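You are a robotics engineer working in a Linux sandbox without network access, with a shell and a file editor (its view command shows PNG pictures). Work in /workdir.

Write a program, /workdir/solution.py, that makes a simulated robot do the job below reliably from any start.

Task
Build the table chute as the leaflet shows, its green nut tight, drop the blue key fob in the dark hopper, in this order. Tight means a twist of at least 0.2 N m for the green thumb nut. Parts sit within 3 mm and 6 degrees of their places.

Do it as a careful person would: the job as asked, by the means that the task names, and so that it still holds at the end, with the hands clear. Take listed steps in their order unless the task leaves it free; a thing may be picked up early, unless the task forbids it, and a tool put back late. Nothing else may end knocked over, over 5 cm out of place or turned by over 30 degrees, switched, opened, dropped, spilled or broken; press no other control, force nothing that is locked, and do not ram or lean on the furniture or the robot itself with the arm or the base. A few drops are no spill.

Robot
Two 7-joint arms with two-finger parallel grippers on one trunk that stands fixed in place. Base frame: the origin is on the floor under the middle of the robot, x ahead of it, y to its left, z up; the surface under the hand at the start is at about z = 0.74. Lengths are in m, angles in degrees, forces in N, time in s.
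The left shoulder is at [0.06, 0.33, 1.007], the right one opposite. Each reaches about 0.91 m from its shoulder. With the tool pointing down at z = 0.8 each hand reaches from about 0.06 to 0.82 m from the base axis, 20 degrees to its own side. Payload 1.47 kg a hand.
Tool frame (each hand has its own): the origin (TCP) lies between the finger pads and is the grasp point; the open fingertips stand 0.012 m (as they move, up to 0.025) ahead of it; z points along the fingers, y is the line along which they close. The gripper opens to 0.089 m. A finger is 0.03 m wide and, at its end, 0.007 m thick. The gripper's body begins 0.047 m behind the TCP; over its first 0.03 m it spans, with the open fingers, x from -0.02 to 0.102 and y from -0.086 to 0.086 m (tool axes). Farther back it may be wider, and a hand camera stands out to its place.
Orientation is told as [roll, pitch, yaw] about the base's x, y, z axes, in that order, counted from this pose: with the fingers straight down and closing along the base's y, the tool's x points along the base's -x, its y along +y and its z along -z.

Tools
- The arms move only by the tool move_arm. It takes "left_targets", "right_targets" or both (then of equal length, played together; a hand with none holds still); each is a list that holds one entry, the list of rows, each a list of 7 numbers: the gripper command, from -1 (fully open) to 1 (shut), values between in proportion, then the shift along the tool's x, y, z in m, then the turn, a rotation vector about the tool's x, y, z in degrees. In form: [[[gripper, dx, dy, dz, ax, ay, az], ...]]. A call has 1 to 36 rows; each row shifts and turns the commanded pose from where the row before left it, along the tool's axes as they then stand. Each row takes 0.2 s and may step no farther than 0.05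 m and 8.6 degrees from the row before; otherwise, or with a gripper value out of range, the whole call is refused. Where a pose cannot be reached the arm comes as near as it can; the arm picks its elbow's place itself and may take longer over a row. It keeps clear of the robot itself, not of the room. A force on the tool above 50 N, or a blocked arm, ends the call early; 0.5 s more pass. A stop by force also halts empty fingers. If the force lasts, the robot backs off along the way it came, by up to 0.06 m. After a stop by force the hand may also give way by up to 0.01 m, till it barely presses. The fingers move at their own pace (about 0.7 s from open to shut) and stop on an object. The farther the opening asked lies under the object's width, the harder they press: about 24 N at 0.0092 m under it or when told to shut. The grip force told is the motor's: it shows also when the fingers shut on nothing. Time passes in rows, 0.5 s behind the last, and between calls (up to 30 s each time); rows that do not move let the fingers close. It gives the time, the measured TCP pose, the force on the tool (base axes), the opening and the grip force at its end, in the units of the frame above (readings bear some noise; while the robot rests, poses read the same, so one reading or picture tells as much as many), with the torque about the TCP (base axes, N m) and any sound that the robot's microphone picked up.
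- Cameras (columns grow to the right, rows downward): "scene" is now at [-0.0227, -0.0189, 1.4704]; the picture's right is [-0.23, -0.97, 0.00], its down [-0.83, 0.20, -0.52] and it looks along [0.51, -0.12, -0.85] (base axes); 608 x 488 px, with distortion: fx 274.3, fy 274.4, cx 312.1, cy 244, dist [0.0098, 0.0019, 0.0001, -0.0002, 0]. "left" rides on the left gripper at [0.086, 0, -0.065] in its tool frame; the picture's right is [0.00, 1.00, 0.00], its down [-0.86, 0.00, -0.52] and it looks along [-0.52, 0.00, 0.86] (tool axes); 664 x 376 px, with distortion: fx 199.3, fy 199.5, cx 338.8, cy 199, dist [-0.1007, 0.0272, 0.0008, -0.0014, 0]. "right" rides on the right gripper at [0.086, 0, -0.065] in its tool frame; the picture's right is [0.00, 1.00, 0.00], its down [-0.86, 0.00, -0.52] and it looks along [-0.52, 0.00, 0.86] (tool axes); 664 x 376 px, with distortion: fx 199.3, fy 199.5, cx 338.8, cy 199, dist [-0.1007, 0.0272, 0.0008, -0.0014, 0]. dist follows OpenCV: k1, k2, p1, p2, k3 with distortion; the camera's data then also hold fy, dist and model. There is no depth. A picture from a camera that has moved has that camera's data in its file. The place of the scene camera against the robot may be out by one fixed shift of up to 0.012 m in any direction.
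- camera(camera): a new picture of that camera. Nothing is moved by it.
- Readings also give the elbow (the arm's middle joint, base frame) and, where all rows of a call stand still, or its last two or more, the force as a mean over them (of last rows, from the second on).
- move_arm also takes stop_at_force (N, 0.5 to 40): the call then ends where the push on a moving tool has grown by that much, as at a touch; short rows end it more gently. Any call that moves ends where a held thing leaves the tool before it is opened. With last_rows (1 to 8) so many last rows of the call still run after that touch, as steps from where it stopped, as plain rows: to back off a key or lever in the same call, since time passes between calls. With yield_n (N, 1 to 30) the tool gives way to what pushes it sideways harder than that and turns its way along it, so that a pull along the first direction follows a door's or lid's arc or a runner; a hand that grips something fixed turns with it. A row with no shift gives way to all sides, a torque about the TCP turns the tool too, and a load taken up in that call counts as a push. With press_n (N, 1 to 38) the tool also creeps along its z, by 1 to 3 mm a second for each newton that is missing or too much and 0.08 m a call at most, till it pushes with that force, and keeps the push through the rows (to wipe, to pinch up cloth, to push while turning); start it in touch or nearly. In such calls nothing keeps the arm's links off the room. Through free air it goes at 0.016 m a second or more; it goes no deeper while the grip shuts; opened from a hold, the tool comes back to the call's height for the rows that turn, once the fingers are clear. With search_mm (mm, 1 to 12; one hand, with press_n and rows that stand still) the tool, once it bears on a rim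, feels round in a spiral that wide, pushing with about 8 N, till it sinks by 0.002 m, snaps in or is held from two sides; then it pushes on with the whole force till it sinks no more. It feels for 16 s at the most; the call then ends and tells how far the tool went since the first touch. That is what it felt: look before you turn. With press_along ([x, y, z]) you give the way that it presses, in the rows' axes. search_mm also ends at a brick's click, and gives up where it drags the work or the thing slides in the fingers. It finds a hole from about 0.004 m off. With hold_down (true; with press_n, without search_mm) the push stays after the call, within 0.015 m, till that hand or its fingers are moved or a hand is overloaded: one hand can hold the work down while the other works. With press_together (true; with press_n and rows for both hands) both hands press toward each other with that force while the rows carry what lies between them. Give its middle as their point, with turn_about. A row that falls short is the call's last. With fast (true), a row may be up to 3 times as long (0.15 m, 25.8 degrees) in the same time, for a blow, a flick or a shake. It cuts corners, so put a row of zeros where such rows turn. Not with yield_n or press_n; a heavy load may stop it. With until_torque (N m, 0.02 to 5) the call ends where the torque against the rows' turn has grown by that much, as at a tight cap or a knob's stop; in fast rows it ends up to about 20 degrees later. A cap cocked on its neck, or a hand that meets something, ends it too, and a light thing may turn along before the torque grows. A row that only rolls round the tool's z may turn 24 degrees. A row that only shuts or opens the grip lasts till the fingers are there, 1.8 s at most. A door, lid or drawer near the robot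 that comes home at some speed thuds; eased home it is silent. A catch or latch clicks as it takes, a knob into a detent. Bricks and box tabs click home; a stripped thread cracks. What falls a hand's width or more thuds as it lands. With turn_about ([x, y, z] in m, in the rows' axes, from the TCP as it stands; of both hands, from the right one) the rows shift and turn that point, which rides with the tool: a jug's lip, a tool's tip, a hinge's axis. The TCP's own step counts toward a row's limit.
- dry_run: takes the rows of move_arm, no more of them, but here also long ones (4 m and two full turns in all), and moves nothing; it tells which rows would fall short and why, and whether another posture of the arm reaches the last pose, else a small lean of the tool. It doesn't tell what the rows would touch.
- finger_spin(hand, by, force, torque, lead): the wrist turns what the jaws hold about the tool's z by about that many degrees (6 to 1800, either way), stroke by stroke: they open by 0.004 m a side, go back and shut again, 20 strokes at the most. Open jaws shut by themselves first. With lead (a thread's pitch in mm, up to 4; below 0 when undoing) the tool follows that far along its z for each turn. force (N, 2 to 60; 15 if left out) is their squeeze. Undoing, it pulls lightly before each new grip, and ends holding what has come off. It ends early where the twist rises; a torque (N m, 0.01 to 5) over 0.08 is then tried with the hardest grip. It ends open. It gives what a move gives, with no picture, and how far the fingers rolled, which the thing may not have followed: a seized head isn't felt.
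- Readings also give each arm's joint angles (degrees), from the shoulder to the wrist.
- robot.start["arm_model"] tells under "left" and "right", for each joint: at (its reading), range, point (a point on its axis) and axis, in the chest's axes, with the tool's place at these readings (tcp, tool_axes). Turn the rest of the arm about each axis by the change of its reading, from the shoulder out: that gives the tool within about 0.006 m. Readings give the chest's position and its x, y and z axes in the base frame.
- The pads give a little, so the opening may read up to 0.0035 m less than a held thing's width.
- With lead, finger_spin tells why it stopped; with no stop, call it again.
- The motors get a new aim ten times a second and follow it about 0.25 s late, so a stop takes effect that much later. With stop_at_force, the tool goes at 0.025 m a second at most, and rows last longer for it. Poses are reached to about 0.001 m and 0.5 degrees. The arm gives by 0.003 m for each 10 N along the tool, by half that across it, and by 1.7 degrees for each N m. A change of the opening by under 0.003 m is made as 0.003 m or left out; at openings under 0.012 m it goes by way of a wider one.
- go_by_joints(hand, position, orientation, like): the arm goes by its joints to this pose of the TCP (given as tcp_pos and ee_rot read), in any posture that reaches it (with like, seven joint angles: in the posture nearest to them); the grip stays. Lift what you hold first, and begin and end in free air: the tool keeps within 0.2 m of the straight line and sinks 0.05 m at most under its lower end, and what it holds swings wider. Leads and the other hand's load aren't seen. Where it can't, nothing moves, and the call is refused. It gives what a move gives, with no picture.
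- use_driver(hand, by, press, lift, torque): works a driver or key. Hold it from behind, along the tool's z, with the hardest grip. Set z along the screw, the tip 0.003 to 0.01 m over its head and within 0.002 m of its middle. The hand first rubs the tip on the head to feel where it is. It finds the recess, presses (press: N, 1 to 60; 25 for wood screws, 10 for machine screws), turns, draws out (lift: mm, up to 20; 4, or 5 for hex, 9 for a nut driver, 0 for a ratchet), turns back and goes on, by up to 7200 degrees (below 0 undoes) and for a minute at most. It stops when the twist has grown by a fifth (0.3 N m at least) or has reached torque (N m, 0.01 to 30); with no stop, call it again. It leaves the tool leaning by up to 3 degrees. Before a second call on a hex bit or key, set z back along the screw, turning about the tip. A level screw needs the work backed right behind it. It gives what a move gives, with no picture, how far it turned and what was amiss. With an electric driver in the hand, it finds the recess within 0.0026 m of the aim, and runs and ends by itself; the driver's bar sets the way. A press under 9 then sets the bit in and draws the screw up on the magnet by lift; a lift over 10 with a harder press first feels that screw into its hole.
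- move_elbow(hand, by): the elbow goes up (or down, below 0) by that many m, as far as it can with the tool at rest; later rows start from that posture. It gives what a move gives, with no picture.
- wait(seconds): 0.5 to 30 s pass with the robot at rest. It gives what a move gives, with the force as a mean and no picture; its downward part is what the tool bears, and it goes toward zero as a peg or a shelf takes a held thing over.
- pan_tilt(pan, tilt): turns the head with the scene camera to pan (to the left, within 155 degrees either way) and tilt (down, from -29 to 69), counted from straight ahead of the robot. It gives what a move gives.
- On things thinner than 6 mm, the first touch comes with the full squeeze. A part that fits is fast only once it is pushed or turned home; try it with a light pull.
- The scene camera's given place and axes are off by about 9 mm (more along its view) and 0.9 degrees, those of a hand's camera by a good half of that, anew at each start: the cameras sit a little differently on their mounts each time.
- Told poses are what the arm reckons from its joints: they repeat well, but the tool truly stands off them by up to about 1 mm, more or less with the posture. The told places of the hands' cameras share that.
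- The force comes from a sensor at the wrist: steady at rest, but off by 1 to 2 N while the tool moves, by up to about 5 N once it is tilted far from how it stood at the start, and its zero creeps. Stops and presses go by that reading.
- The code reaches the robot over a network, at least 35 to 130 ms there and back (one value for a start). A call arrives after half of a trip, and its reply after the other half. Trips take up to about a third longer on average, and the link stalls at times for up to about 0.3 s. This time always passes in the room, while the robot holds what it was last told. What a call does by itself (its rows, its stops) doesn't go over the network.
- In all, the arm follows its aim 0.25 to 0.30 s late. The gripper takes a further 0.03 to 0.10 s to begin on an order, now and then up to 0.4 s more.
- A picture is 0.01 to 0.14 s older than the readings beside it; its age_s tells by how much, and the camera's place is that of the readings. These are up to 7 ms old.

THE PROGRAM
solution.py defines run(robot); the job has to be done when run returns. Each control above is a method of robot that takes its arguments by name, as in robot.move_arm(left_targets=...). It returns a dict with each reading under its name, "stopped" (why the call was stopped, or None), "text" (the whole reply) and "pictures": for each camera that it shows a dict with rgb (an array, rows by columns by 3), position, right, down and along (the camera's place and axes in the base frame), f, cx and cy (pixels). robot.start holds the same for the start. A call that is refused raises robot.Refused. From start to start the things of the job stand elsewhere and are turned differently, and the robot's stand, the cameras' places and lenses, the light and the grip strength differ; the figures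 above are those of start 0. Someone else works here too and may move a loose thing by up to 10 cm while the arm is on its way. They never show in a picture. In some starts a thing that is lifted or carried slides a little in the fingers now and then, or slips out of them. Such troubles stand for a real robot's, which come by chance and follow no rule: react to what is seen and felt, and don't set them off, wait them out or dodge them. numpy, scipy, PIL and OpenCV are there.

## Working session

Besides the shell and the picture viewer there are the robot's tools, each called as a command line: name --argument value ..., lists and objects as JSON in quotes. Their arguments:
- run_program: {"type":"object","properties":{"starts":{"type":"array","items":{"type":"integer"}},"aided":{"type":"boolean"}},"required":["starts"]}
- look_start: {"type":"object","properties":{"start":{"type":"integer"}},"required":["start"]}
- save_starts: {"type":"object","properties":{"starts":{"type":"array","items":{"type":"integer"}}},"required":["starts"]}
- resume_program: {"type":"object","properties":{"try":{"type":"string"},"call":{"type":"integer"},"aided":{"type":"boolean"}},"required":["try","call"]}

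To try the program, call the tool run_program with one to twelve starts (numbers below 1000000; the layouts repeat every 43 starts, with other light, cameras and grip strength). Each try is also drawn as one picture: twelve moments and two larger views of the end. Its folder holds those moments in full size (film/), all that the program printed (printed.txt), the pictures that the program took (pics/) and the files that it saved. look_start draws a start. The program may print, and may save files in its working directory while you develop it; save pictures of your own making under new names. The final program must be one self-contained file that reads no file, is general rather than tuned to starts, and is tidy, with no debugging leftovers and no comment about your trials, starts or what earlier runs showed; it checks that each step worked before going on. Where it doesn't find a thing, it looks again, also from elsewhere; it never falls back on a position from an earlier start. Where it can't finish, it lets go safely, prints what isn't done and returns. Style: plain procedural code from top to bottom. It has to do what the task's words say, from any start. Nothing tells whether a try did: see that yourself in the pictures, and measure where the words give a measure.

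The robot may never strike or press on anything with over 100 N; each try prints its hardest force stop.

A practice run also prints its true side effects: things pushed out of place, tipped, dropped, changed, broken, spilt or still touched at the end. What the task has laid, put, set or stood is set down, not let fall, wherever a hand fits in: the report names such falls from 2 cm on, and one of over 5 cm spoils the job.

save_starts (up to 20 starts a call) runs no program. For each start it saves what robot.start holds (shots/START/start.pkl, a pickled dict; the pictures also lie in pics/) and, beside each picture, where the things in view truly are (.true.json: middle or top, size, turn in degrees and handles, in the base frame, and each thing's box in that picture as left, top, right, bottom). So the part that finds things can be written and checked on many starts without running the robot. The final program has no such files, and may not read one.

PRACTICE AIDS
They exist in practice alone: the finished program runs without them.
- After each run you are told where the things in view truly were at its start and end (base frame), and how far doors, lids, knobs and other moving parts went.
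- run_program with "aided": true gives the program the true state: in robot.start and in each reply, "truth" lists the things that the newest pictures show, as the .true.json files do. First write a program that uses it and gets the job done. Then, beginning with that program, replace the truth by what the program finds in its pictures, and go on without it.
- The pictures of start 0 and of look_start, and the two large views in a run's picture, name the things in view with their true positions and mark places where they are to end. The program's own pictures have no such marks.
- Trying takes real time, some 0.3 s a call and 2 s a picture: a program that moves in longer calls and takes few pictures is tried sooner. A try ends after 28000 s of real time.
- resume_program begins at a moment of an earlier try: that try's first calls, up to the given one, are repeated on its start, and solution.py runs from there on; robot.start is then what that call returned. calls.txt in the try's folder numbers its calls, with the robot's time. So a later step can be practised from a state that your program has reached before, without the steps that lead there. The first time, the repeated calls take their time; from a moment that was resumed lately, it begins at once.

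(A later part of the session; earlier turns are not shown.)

View /workdir/runs/038_start1053/film.png

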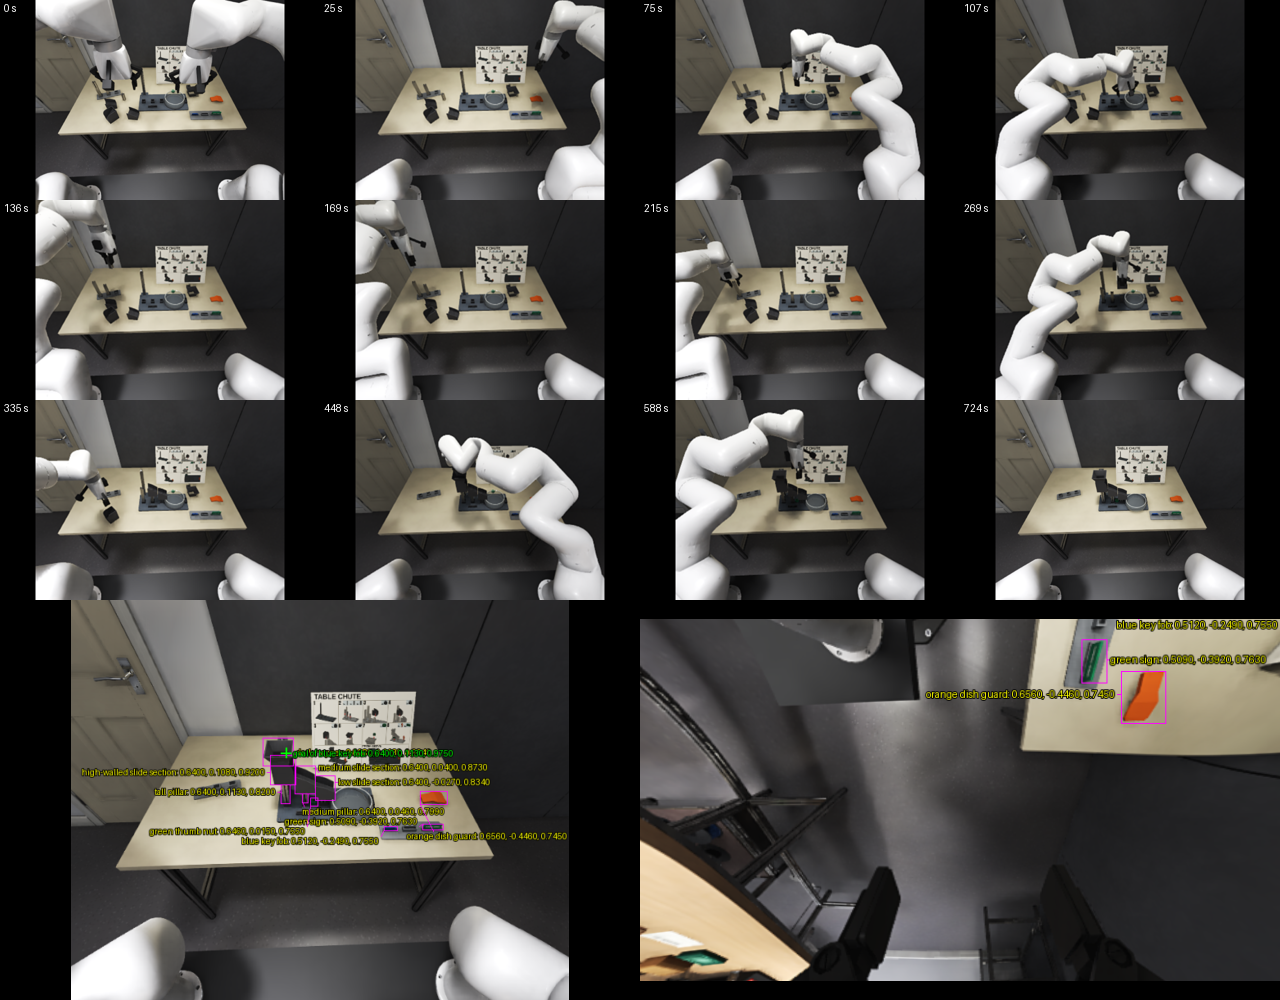

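```bash
cd /workdir; ls runs/038_start1053; tail -60 runs/038_start1053/calls.txt | tr '\n' ';'; ls runs/038_start1053/pics | tail -24 | grep png | tr '\n' ' '
```

```text
calls.txt
film
film.png
pics
printed.txt
solution.py
297 597.8 s move_arm;298 598.0 s camera;299 604.2 s move_arm;300 606.1 s go_by_joints;301 608.5 s move_arm;302 608.6 s camera;303 611.2 s go_by_joints;304 613.6 s move_arm;305 613.7 s camera;306 616.3 s go_by_joints;307 616.4 s camera;308 618.9 s go_by_joints;309 619.0 s camera;310 619.9 s move_arm;311 621.3 s go_by_joints;312 623.7 s move_arm;313 623.9 s camera;314 626.4 s go_by_joints;315 626.5 s camera;316 629.0 s go_by_joints;317 629.1 s camera;318 631.7 s go_by_joints;319 631.8 s camera;320 634.3 s go_by_joints;321 635.9 s move_arm;322 641.1 s go_by_joints;323 641.2 s camera;324 643.7 s go_by_joints;325 643.8 s camera;326 646.3 s go_by_joints;327 646.5 s camera;328 649.0 s go_by_joints;329 649.1 s camera;330 650.0 s move_arm;331 655.6 s go_by_joints;332 655.8 s camera;333 658.2 s go_by_joints;334 658.3 s camera;335 660.9 s go_by_joints;336 661.0 s camera;337 663.5 s go_by_joints;338 663.6 s camera;339 666.1 s go_by_joints;340 667.0 s move_arm;341 669.9 s go_by_joints;342 670.1 s camera;343 673.5 s go_by_joints;344 675.9 s move_arm;345 676.0 s camera;346 677.4 s move_arm;347 679.8 s go_by_joints;348 681.1 s move_arm;349 683.5 s move_arm;350 683.6 s camera;351 685.0 s move_arm;352 687.5 s go_by_joints;353 688.7 s move_arm;354 691.1 s move_arm;355 691.2 s camera;356 724.1 s go_by_joints;366_right.png 368_right.png 370_right.png 372_right.png 376_right.png 378_right.png 380_right.png 382_right.png 386_left.png 389_left.png 394_left.png 400_left.png 
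```

```bash
cd /workdir && cmp solution.py runs/038_start1053/solution.py && echo same && wc -l solution.py && ls runs/038_start1053 && cat runs/038_start1053/printed.txt && wc -l runs/038_start1053/calls.txt && grep -n -i -E "open\(|pickle|truth|import |print\(" solution.py
```

```text
same
2172 solution.py
calls.txt
film
film.png
pics
printed.txt
solution.py
Not done: nut, guard, sign, fob
356 runs/038_start1053/calls.txt
7:import cv2
8:import numpy as np
9:from scipy.optimize import linprog
10:from scipy.spatial import ConvexHull
11:from scipy.spatial.transform import Rotation
2168:        print("Stopped by an error:", repr(error))
2171:        print("Not done:", ", ".join(ORDER[len(BUILT):]))
```

```bash
cd /workdir && cut -c1-200 runs/038_start1053/calls.txt | tail -n 90; for d in runs/038_*; do echo $d; cat $d/printed.txt; done
```

```text
267 549.9 s go_by_joints
268 550.0 s camera
269 552.4 s go_by_joints
270 552.6 s camera
271 555.1 s go_by_joints
272 555.2 s camera
273 557.4 s go_by_joints
274 558.8 s move_arm
275 562.9 s go_by_joints
276 563.0 s camera
277 565.6 s go_by_joints
278 565.7 s camera
279 568.1 s go_by_joints
280 568.3 s camera
281 570.8 s go_by_joints
282 570.9 s camera
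283 573.8 s go_by_joints
284 574.7 s move_arm
285 577.7 s go_by_joints
286 577.8 s camera
287 580.0 s move_arm
288 582.4 s go_by_joints
289 583.5 s move_arm
290 585.9 s move_arm
291 586.0 s camera
292 587.8 s move_arm
293 590.2 s go_by_joints
294 592.6 s move_arm
295 592.8 s camera
296 595.4 s go_by_joints
297 597.8 s move_arm
298 598.0 s camera
299 604.2 s move_arm
300 606.1 s go_by_joints
301 608.5 s move_arm
302 608.6 s camera
303 611.2 s go_by_joints
304 613.6 s move_arm
305 613.7 s camera
306 616.3 s go_by_joints
307 616.4 s camera
308 618.9 s go_by_joints
309 619.0 s camera
310 619.9 s move_arm
311 621.3 s go_by_joints
312 623.7 s move_arm
313 623.9 s camera
314 626.4 s go_by_joints
315 626.5 s camera
316 629.0 s go_by_joints
317 629.1 s camera
318 631.7 s go_by_joints
319 631.8 s camera
320 634.3 s go_by_joints
321 635.9 s move_arm
322 641.1 s go_by_joints
323 641.2 s camera
324 643.7 s go_by_joints
325 643.8 s camera
326 646.3 s go_by_joints
327 646.5 s camera
328 649.0 s go_by_joints
329 649.1 s camera
330 650.0 s move_arm
331 655.6 s go_by_joints
332 655.8 s camera
333 658.2 s go_by_joints
334 658.3 s camera
335 660.9 s go_by_joints
336 661.0 s camera
337 663.5 s go_by_joints
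338 663.6 s camera
339 666.1 s go_by_joints
340 667.0 s move_arm
341 669.9 s go_by_joints
342 670.1 s camera
343 673.5 s go_by_joints
344 675.9 s move_arm
345 676.0 s camera
346 677.4 s move_arm
347 679.8 s go_by_joints
348 681.1 s move_arm
349 683.5 s move_arm
350 683.6 s camera
351 685.0 s move_arm
352 687.5 s go_by_joints
353 688.7 s move_arm
354 691.1 s move_arm
355 691.2 s camera
356 724.1 s go_by_joints
runs/038_start1050
runs/038_start1051
runs/038_start1052
runs/038_start1053
Not done: nut, guard, sign, fob
runs/038_start1054
runs/038_start1055
runs/038_start1056
runs/038_start1057
runs/038_start1058
runs/038_start1059
```

View /workdir/runs/038_start1053/film.png

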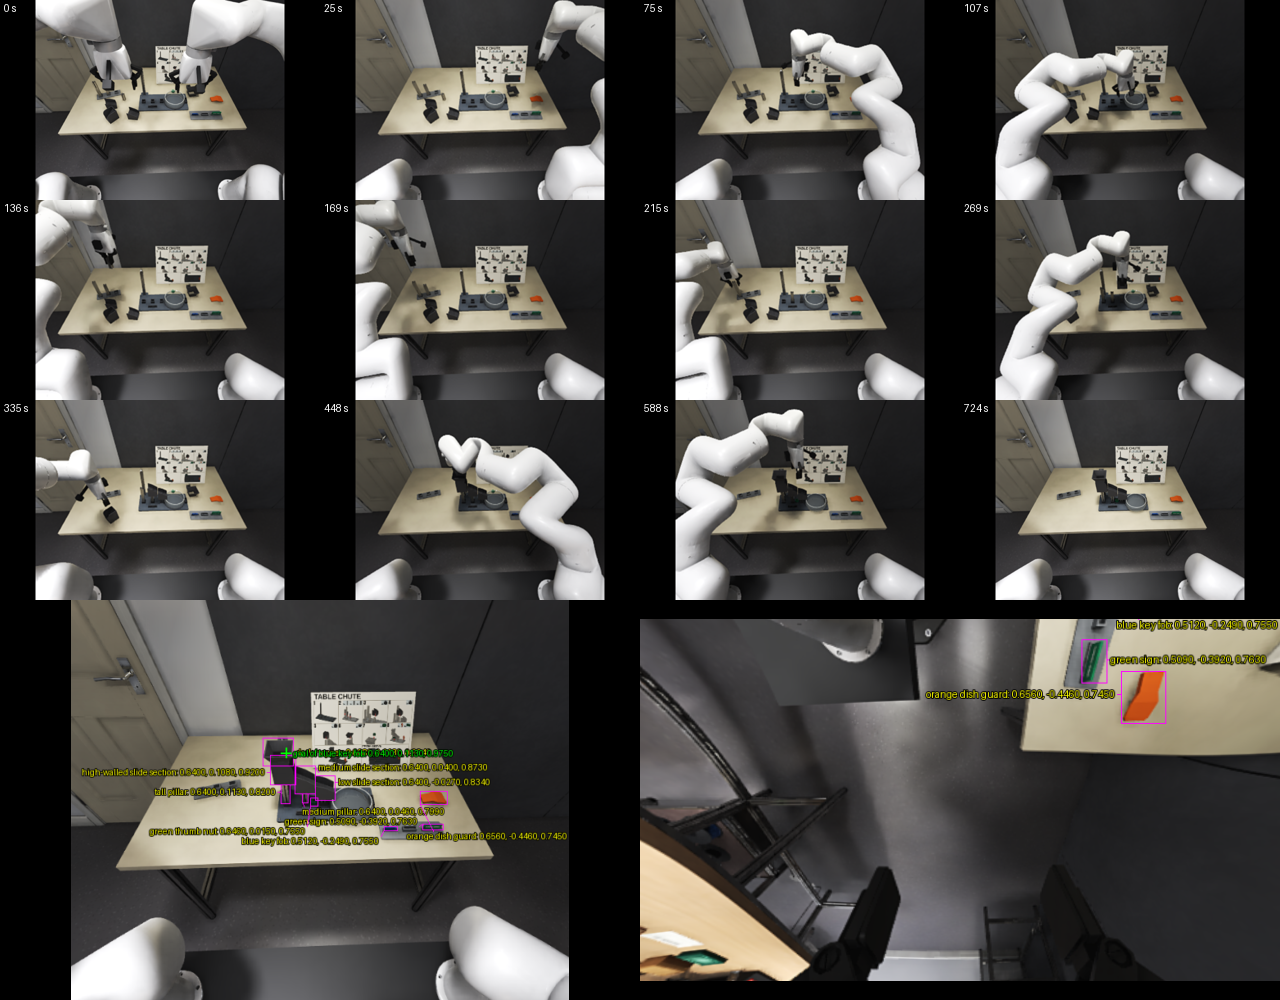

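```bash
cd /workdir && cut -c1-200 runs/038_start1053/calls.txt | sed -n 205,268p; ls runs/038_start1053/pics | tail -n 130 | grep png | tr '\n' ' '; ls runs/038_start1053/film
```

```text
205 389.0 s move_arm
206 389.1 s camera
207 391.6 s move_arm
208 391.7 s camera
209 394.2 s move_arm
210 395.7 s move_arm
211 398.2 s move_arm
212 399.0 s move_arm
213 400.5 s move_arm
214 402.6 s go_by_joints
215 404.0 s move_arm
216 406.5 s move_arm
217 407.3 s move_arm
218 407.4 s camera
219 409.2 s move_arm
220 412.4 s move_arm
221 414.0 s move_arm
222 415.1 s move_arm
223 416.6 s move_arm
224 420.6 s move_arm
225 420.7 s camera
226 448.4 s move_arm
227 450.1 s move_arm
228 453.5 s go_by_joints
229 454.6 s move_arm
230 457.0 s move_arm
231 461.1 s move_arm
232 464.1 s move_arm
233 470.1 s move_arm
234 470.3 s camera
235 499.2 s move_arm
236 500.4 s move_arm
237 502.7 s go_by_joints
238 503.8 s move_arm
239 506.2 s move_arm
240 506.3 s camera
241 508.8 s move_arm
242 508.9 s camera
243 511.4 s move_arm
244 512.4 s move_arm
245 514.9 s move_arm
246 515.7 s move_arm
247 517.5 s move_arm
248 519.3 s go_by_joints
249 520.1 s move_arm
250 521.4 s move_arm
251 523.8 s go_by_joints
252 524.9 s move_arm
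253 528.1 s go_by_joints
254 528.2 s camera
255 530.8 s go_by_joints
256 534.0 s move_arm
257 534.1 s camera
258 536.7 s go_by_joints
259 539.2 s move_arm
260 539.3 s camera
261 541.9 s go_by_joints
262 544.3 s move_arm
263 544.5 s camera
264 545.7 s move_arm
265 547.2 s go_by_joints
266 547.3 s camera
267 549.9 s go_by_joints
268 550.0 s camera
100_left.png 102_left.png 114_left.png 122_left.png 126_left.png 128_left.png 140_left.png 150_left.png 156_left.png 158_left.png 169_left.png 177_left.png 183_left.png 185_left.png 196_left.png 204_left.png 211_left.png 213_left.png 223_left.png 225_left.png 228_left.png 236_left.png 241_right.png 243_right.png 254_right.png 262_right.png 272_right.png 279_right.png 281_right.png 294_left.png 297_left.png 300_left.png 303_left.png 306_left.png 308_left.png 310_left.png 312_left.png 317_right.png 319_right.png 321_right.png 323_right.png 327_left.png 332_left.png 337_left.png 340_left.png 344_left.png 347_left.png 349_left.png 352_left.png 356_left.png 358_left.png 360_left.png 362_left.png 366_right.png 368_right.png 370_right.png 372_right.png 376_right.png 378_right.png 380_right.png 382_right.png 386_left.png 389_left.png 394_left.png 400_left.png 00_0s.png
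01_25s.png
02_75s.png
03_107s.png
04_136s.png
05_169s.png
06_215s.png
07_269s.png
08_335s.png
09_448s.png
10_588s.png
11_724s.png
```

```bash
cd /workdir && python3 - <<'E'
from PIL import Image, ImageDraw
ns=['279_right','281_right','294_left','297_left','300_left','303_left']
W=Image.new('RGB',(664*2,376*3))
for i,n in enumerate(ns):
    im=Image.open(f'runs/038_start1053/pics/{n}.png').convert('RGB'); ImageDraw.Draw(im).text((4,4),n,fill=(255,255,0))
    W.paste(im,((i%2)*664,(i//2)*376))
W.save('/tmp/m1053.png')
E
cat runs/038_start1053/pics/281_right.json | head -c 700; echo; for d in runs/038_*; do echo $d $(wc -l < $d/calls.txt) $(tail -n1 $d/calls.txt) cams $(grep -c camera $d/calls.txt); done; for d in runs/037_*; do echo $d $(wc -l < $d/calls.txt) $(tail -n1 $d/calls.txt) cams $(grep -c camera $d/calls.txt); done; cat dev/tail.py; cat dev/sum.py; ls src
```

```text
{"position": [0.7682, -0.1102, 0.9048], "right": [0.4078, -0.9131, -0.0007], "down": [-0.913, -0.4076, 0.0178], "along": [-0.0165, -0.0067, -0.9999], "f": 199.3, "cx": 338.8, "cy": 199.0, "fy": 199.5, "dist": [-0.1007, 0.0272, 0.0008, -0.0014, 0], "model": "radial", "age_s": 0.041}
runs/038_start1050 491 491 924.7 s go_by_joints cams 82
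runs/038_start1051 516 516 966.1 s go_by_joints cams 68
runs/038_start1052 501 501 949.2 s go_by_joints cams 70
runs/038_start1053 356 356 724.1 s go_by_joints cams 85
runs/038_start1054 461 461 871.4 s go_by_joints cams 66
runs/038_start1055 486 486 994.1 s go_by_joints cams 71
runs/038_start1056 604 604 1164.1 s go_by_joints cams 123
runs/038_start1057 632 632 1195.0 s go_by_joints cams 94
runs/038_start1058 562 562 985.0 s go_by_joints cams 68
runs/038_start1059 447 447 899.9 s go_by_joints cams 66
runs/037_start1040 422 422 842.7 s go_by_joints cams 65
runs/037_start1041 529 529 1016.1 s go_by_joints cams 83
runs/037_start1042 495 495 1018.4 s go_by_joints cams 79
runs/037_start1043 504 504 1085.0 s go_by_joints cams 88
runs/037_start1044 614 614 1113.5 s go_by_joints cams 86
runs/037_start1045 478 478 984.6 s go_by_joints cams 80
runs/037_start1046 540 540 1093.0 s go_by_joints cams 90
runs/037_start1047 480 480 982.9 s go_by_joints cams 81
runs/037_start1048 988 988 1864.7 s go_by_joints cams 131
runs/037_start1049 469 469 891.4 s go_by_joints cams 63


# ---- development logging
def heading(pose):
    return np.degrees(np.arctan2(pose[1, 0], pose[0, 0]))


import pickle as _pk, time as _tm, traceback as _tb
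_LOG = open('dev.txt', 'w'); _SHOTS = []; _DEPTH = [0]; _TRUTH = {}; _CALLS = [0]; _INHAND = {}; _QUIET = []
np.set_printoptions(precision=1, suppress=True, linewidth=200)
_TN={"short pillar":"short pillar","medium pillar":"medium pillar","tall pillar":"tall pillar","low section":"low slide section","medium section":"medium slide section","high section":"high-walled slide section","hopper":"dark hopper","nut":"green thumb nut","guard":"orange dish guard","sign":"green sign","fob":"blue key fob","dish":"clear dish","print board":"print board","pillar board":"pillar board","leaflet":"chute leaflet"}
def _log(*a):
    print('%4d %6.1f ' % (_CALLS[0], READING.get('time', 0)) + '  ' * _DEPTH[0], *a, file=_LOG, flush=True)
def _brief(x):
    if isinstance(x, dict):
        if 'coming' in x:
            a, b = (PLACES[x['name']] if x['name'] in PLACES else np.eye(4)) @ x['hold'], x['goal'] @ x['hold']
            return '<%s %s c%.1f w%.0f tilt %.0f/%.0f cam %.0f/%.0f open %.0f/%.0f>' % (x['name'], x['hand'], x['cost'], x['width'], tilt_of(a), tilt_of(b), heading(a), heading(b), x['coming'][0], x['going'][0]) + ('' if x['home'] else ' TABLE %s' % (x['goal'][:3, 3] * 1000))
        if 'way' in x: return '<SHOVE %s %s c%.1f tilt %.0f by %s>' % (x['name'], x['hand'], x['cost'], tilt_of(x['tool']), x['way'] * x['length'] * 1000)
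        return 'view' if 'image' in x else 'dict'
    if isinstance(x, np.ndarray): return '%s y%.0f' % (x[:3, 3] * 1000, heading(x)) if x.shape == (4, 4) else str(x * 1000 if np.abs(x).max() < 2 else x)
    if isinstance(x, (list, tuple)): return '[%d]' % len(x) if len(x) > 3 or isinstance(x, list) else '(' + ','.join(map(_brief, x)) + ')'
    if isinstance(x, (float, np.floating)): return '%.3f' % x
    return '' if isinstance(x, _Robot) else str(x)
def _state(): return {**{k: v for k, v in PLACES.items()}, **({'held': HELD['hold']} if HELD else {})}
def _wrap(name, changes=False):
    if name not in globals(): return
    f = globals()[name]
    def g(*a, **k):
        before, t = _state(), _tm.process_time()
        if name in ('take', 'put', 'search_for', 'tighten', 'shove'): _log(name, *map(_brief, a[:2]))
        _DEPTH[0] += 1
        if name == 'tighten': _QUIET.append(1)
        try: r = f(*a, **k)
        except Exception: _log(_tb.format_exc()); raise
        finally: _DEPTH[0] -= 1
        extra = ''
        if name == 'tighten': _QUIET.clear()
        if changes:
            for n, p in _state().items():
                if n in before and p is not before[n] and (n == 'plate' or n not in BUILT):
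                    if n == 'held': d = to_step(inverse(p) @ before[n]); d[:3] = carry(inverse(p), MODELS[HELD['name']]['middle']) - carry(inverse(before[n]), MODELS[HELD['name']]['middle'])
                    else: d = np.r_[middle_of(n, p) - middle_of(n, before[n]), to_step(p @ inverse(before[n]))[3:]]
                    extra += ' %s%s' % (n, d * [1e3, 1e3, 1e3, 57.3, 57.3, 57.3])
        if name == 'feel_home': extra = 'seated-aim %s seated-global %s' % ((middle_of(HELD['name'], held_pose(tool_of(a[1]))) - middle_of(HELD['name'], a[2])) * 1000, (middle_of(HELD['name'], held_pose(tool_of(a[1]))) - middle_of(HELD['name'], homes_of(HELD['name'])[0])) * 1000)
        if name == 'search_near':
            t0 = _TRUTH.get(_TN[a[1]], {})
            extra = 'true %s tilt %s' % (np.array(t0.get('centre', [0] * 3)) * 1000, t0.get('tilt')) + (' err %s tilt %.0f' % ((middle_of(a[1]) - t0.get('centre', 0)) * 1000, np.degrees(np.arccos(np.clip(PLACES[a[1]][2, 2], -1, 1)))) if r else '')
        if name == 'find_the_rest': extra = str([n for n in _TN if n not in PLACES])
        if name in ('follow', 'sits_home'): extra += ' sup %.2f' % settle(a[0], PLACES[a[0]], a[1])[0]
        if name == 'take_stock': extra = 'plate %s %.2f missing %s' % (PLACES['plate'][:2, 3] * 1000, heading(PLACES['plate']), [n for n in _TN if n not in PLACES])
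        _log('=', name, _brief(r), extra, 'cpu%.0f' % (_tm.process_time() - t) if _tm.process_time() - t > 1 else '')
        return r
    globals()[name] = g
class _Robot:
    def __init__(s, r): s.r, s.start, s.Refused = r, r.start, r.Refused
    def __getattr__(s, n):
        def g(**k):
            _CALLS[0] += 1
            hand = k.get('hand') or k.get('camera') or ('left' if 'left_targets' in k else 'right')
            try: r = getattr(s.r, n)(**k)
            except s.r.Refused as e:
                _log('!REFUSED', n, e); raise
            for t in r.get('truth') or []:
                t = t if isinstance(t, dict) else {}
                if 'centre' in t:
                    old = _TRUTH.get(t['name'])
                    if old and np.linalg.norm(np.subtract(old['centre'], t['centre'])) > 0.0025 and t['name'] != _TN.get(HELD.get('name')):
                        _log('#MOVED', t['name'], old['centre'], old['yaw'], '->', t['centre'], t['yaw'], t['tilt'])
                    _TRUTH[t['name']] = t
                    if t['name'] == _TN.get(HELD.get('name')) and n != 'camera' and not _QUIET:
                        T = pose_of(r[hand + '_tcp_pos'], Rotation.from_euler('xyz', r[hand + '_ee_rot'], degrees=True).as_matrix() @ FINGERS_DOWN)
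                        now = carry(inverse(T), np.array(t['centre'])) * 1000
                        if _INHAND.get('name') == t['name'] and np.linalg.norm(now - _INHAND['at']) > 2.2:
                            _log('#SLID', t['name'], now - _INHAND['at'], 'gravity', -T[2, :3], 'tilt', _INHAND['tilt'], t['tilt'])
                        if _INHAND.get('name') != t['name'] or np.linalg.norm(now - _INHAND['at']) > 2.2: _INHAND.update(name=t['name'], at=now, tilt=t['tilt'])
            if not HELD: _INHAND.clear()
            if n == 'camera':
                pic = {a: b for a, b in r['pictures'][hand].items() if a != 'rgb'}
                _SHOTS.append(dict(call=_CALLS[0], hand=hand, pic=pic, tool=tool_of(hand), width=width_of(hand), places=dict(PLACES), mounts=dict(MOUNTS), held=dict(HELD), built=list(BUILT), truth=r.get('truth'), reading={a: b for a, b in READING.items() if a not in ('pictures', 'truth', 'text', 'arm_model')}))
                t = _TRUTH.get(_TN.get(HELD.get('name')))
                _log('.look', hand, 'held err %s yaw %s tilt %s' % ((middle_of(HELD['name'], held_pose(tool_of(hand))) - t['centre']) * 1000, t['yaw'], t['tilt']) if t and r.get('truth') else '')
                return r
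            rows = (k.get('left_targets') or k.get('right_targets') or [[]])[0]
            opts = {a: b for a, b in k.items() if a not in ('left_targets', 'right_targets', 'hand', 'position', 'orientation', 'like', 'press_along')}
            odd = ''
            if n == 'go_by_joints':
                odd = 'dt%.1f dq%.0f off%.0f' % (r['time'] - READING['time'], np.abs(np.subtract(k['like'], joints_of(hand))).max(), np.abs(np.subtract(k['like'], r[hand + '_joint angles'])).max())
            said = [l for l in r['text'].split('\n') if l.strip() and l.split(':')[0].strip() not in r]
            _log('.' + n, hand[0], len(rows) or '', opts or '', odd, np.array(r[hand + '_tcp_pos']) * 1000, 'F', np.array(r[hand + '_force']), 'M%.2f nut %s %s' % (r[hand + '_moment'][2], _TRUTH.get(_TN['nut'], {}).get('yaw'), _TRUTH.get(_TN['nut'], {}).get('centre', [0] * 3)[2]) if HELD.get('name') == 'nut' else '', 'w%.1f' % (r[hand + '_grip_width'] * 1000), (r['stopped'] or '').split('; the commanded')[0].replace('the force on the tool changed by as much as was asked', 'touch').replace('stopped in ', '').replace(' (%s hand)' % hand, ''), ' | '.join(said)[:400],
                 {a: r[a] for a in r if a not in s.start and a not in ('stopped', 'text', 'truth') and not any(w in a for w in ('mean force', 'joints allow', 'stopped in'))} or '')
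            return r
        return g
for _n in ('take', 'put', 'next_move', 'park', 'take_stock', 'search_for', 'search_near', 'tighten', 'feel_home', 'goal_for_held', 'start_thread', 'find_again', 'find_the_rest', 'shove', 'in_the_way', 'plate_offset', 'tap_round', 'creep_round', 'comes_down'): _wrap(_n)
for _n in ('follow', 'has_slid', 'sits_home'): _wrap(_n, True)
_run = run
def run(robot):
    try: _run(_Robot(robot))
    except Exception:
        _log(_tb.format_exc()); print(_tb.format_exc()[-600:])
    _pk.dump(_SHOTS, open('shots.pkl', 'wb'))
"sum.py RUNPREFIX : the notable lines of the runs' logs"
import sys,glob,re,os
N=int(os.environ.get('N',24))
for d in sorted(glob.glob('runs/%s*'%sys.argv[1]),key=lambda d:int(re.sub(r'\D','',d.split('start')[1]))):
    L=open(d+'/dev.txt').read().split('\n');o=[];miss=[];tw=''
    for k,l in enumerate(L):
        s=re.sub(r'\s+',' ',l).strip();w=s.split(' ');t=' '.join(w[:1]+w[2:]).replace("'",'')
        m=re.search(r'= feel_home (\w+) seated-aim \[ ?(\S+) (\S+) ',s)
        if m: miss.append('%.1f'%(float(m[2])**2+float(m[3])**2)**.5+('' if m[1]=='True' else '!'))
        if '= tighten' in s: tw='nut %s M%s'%(w[4],re.search(r' M(\S+)',L[k-1])[1] if ' M' in L[k-1] else '?')
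        if (re.search(r'#SLID|#MOVED|REFUSED|Traceback|Error|= (take|put) (again|lost|stuck)|= (has_slid) True|= (feel_home|start_thread|sits_home|follow|park|find_again|search_for) False|= search_near|#FAILED|  shove |SHOVE|= next_move None|= goal_for_held|TABLE.*cpu|left the|blocked|above 50|too high',s)
            or '= find_the_rest' in s and '[]' not in s or 'sound' in s or ('touch' in s and re.search(r"force': (5|6|8|10|15)\}",s))):
            if '#MOVED dark hopper' in s and '0.98' in s.split('->')[0] and '0.98' in s.split('->')[1]: continue
            if '#MOVED' in s and re.search(r'fob|nut',s) and k>len(L)-40: continue
            if "#SLID" in s and (not os.environ.get("SLID") and ("INJECT" in L[k-1] or max(abs(float(x)) for x in re.search(r"\[(.*?)\]",s)[1].split())<3.4)) or "= put lost" in s: continue
            if "REFUSED" in s and o and "REFUSED" in o[-1]: o[-1]+=" "+w[0];continue
            o.append('  '+t[:int(sys.argv[2]) if len(sys.argv)>2 else 150])
    E=[l for l in L if re.match(r' *\d+ +\d+\.\d',l)][-1]
    print(d[5:],'calls',E.split()[0],'t',E.split()[1],'aim',' '.join(miss),tw);print('\n'.join(o[:N]+(['  ...']+o[-4:] if len(o)>N else [])))
a_head.py
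b_solid.py
c_arm.py
d_models.py
e_vision.py
f_motion.py
g_find.py
h_plan.py
i_route.py
j_work.py
```

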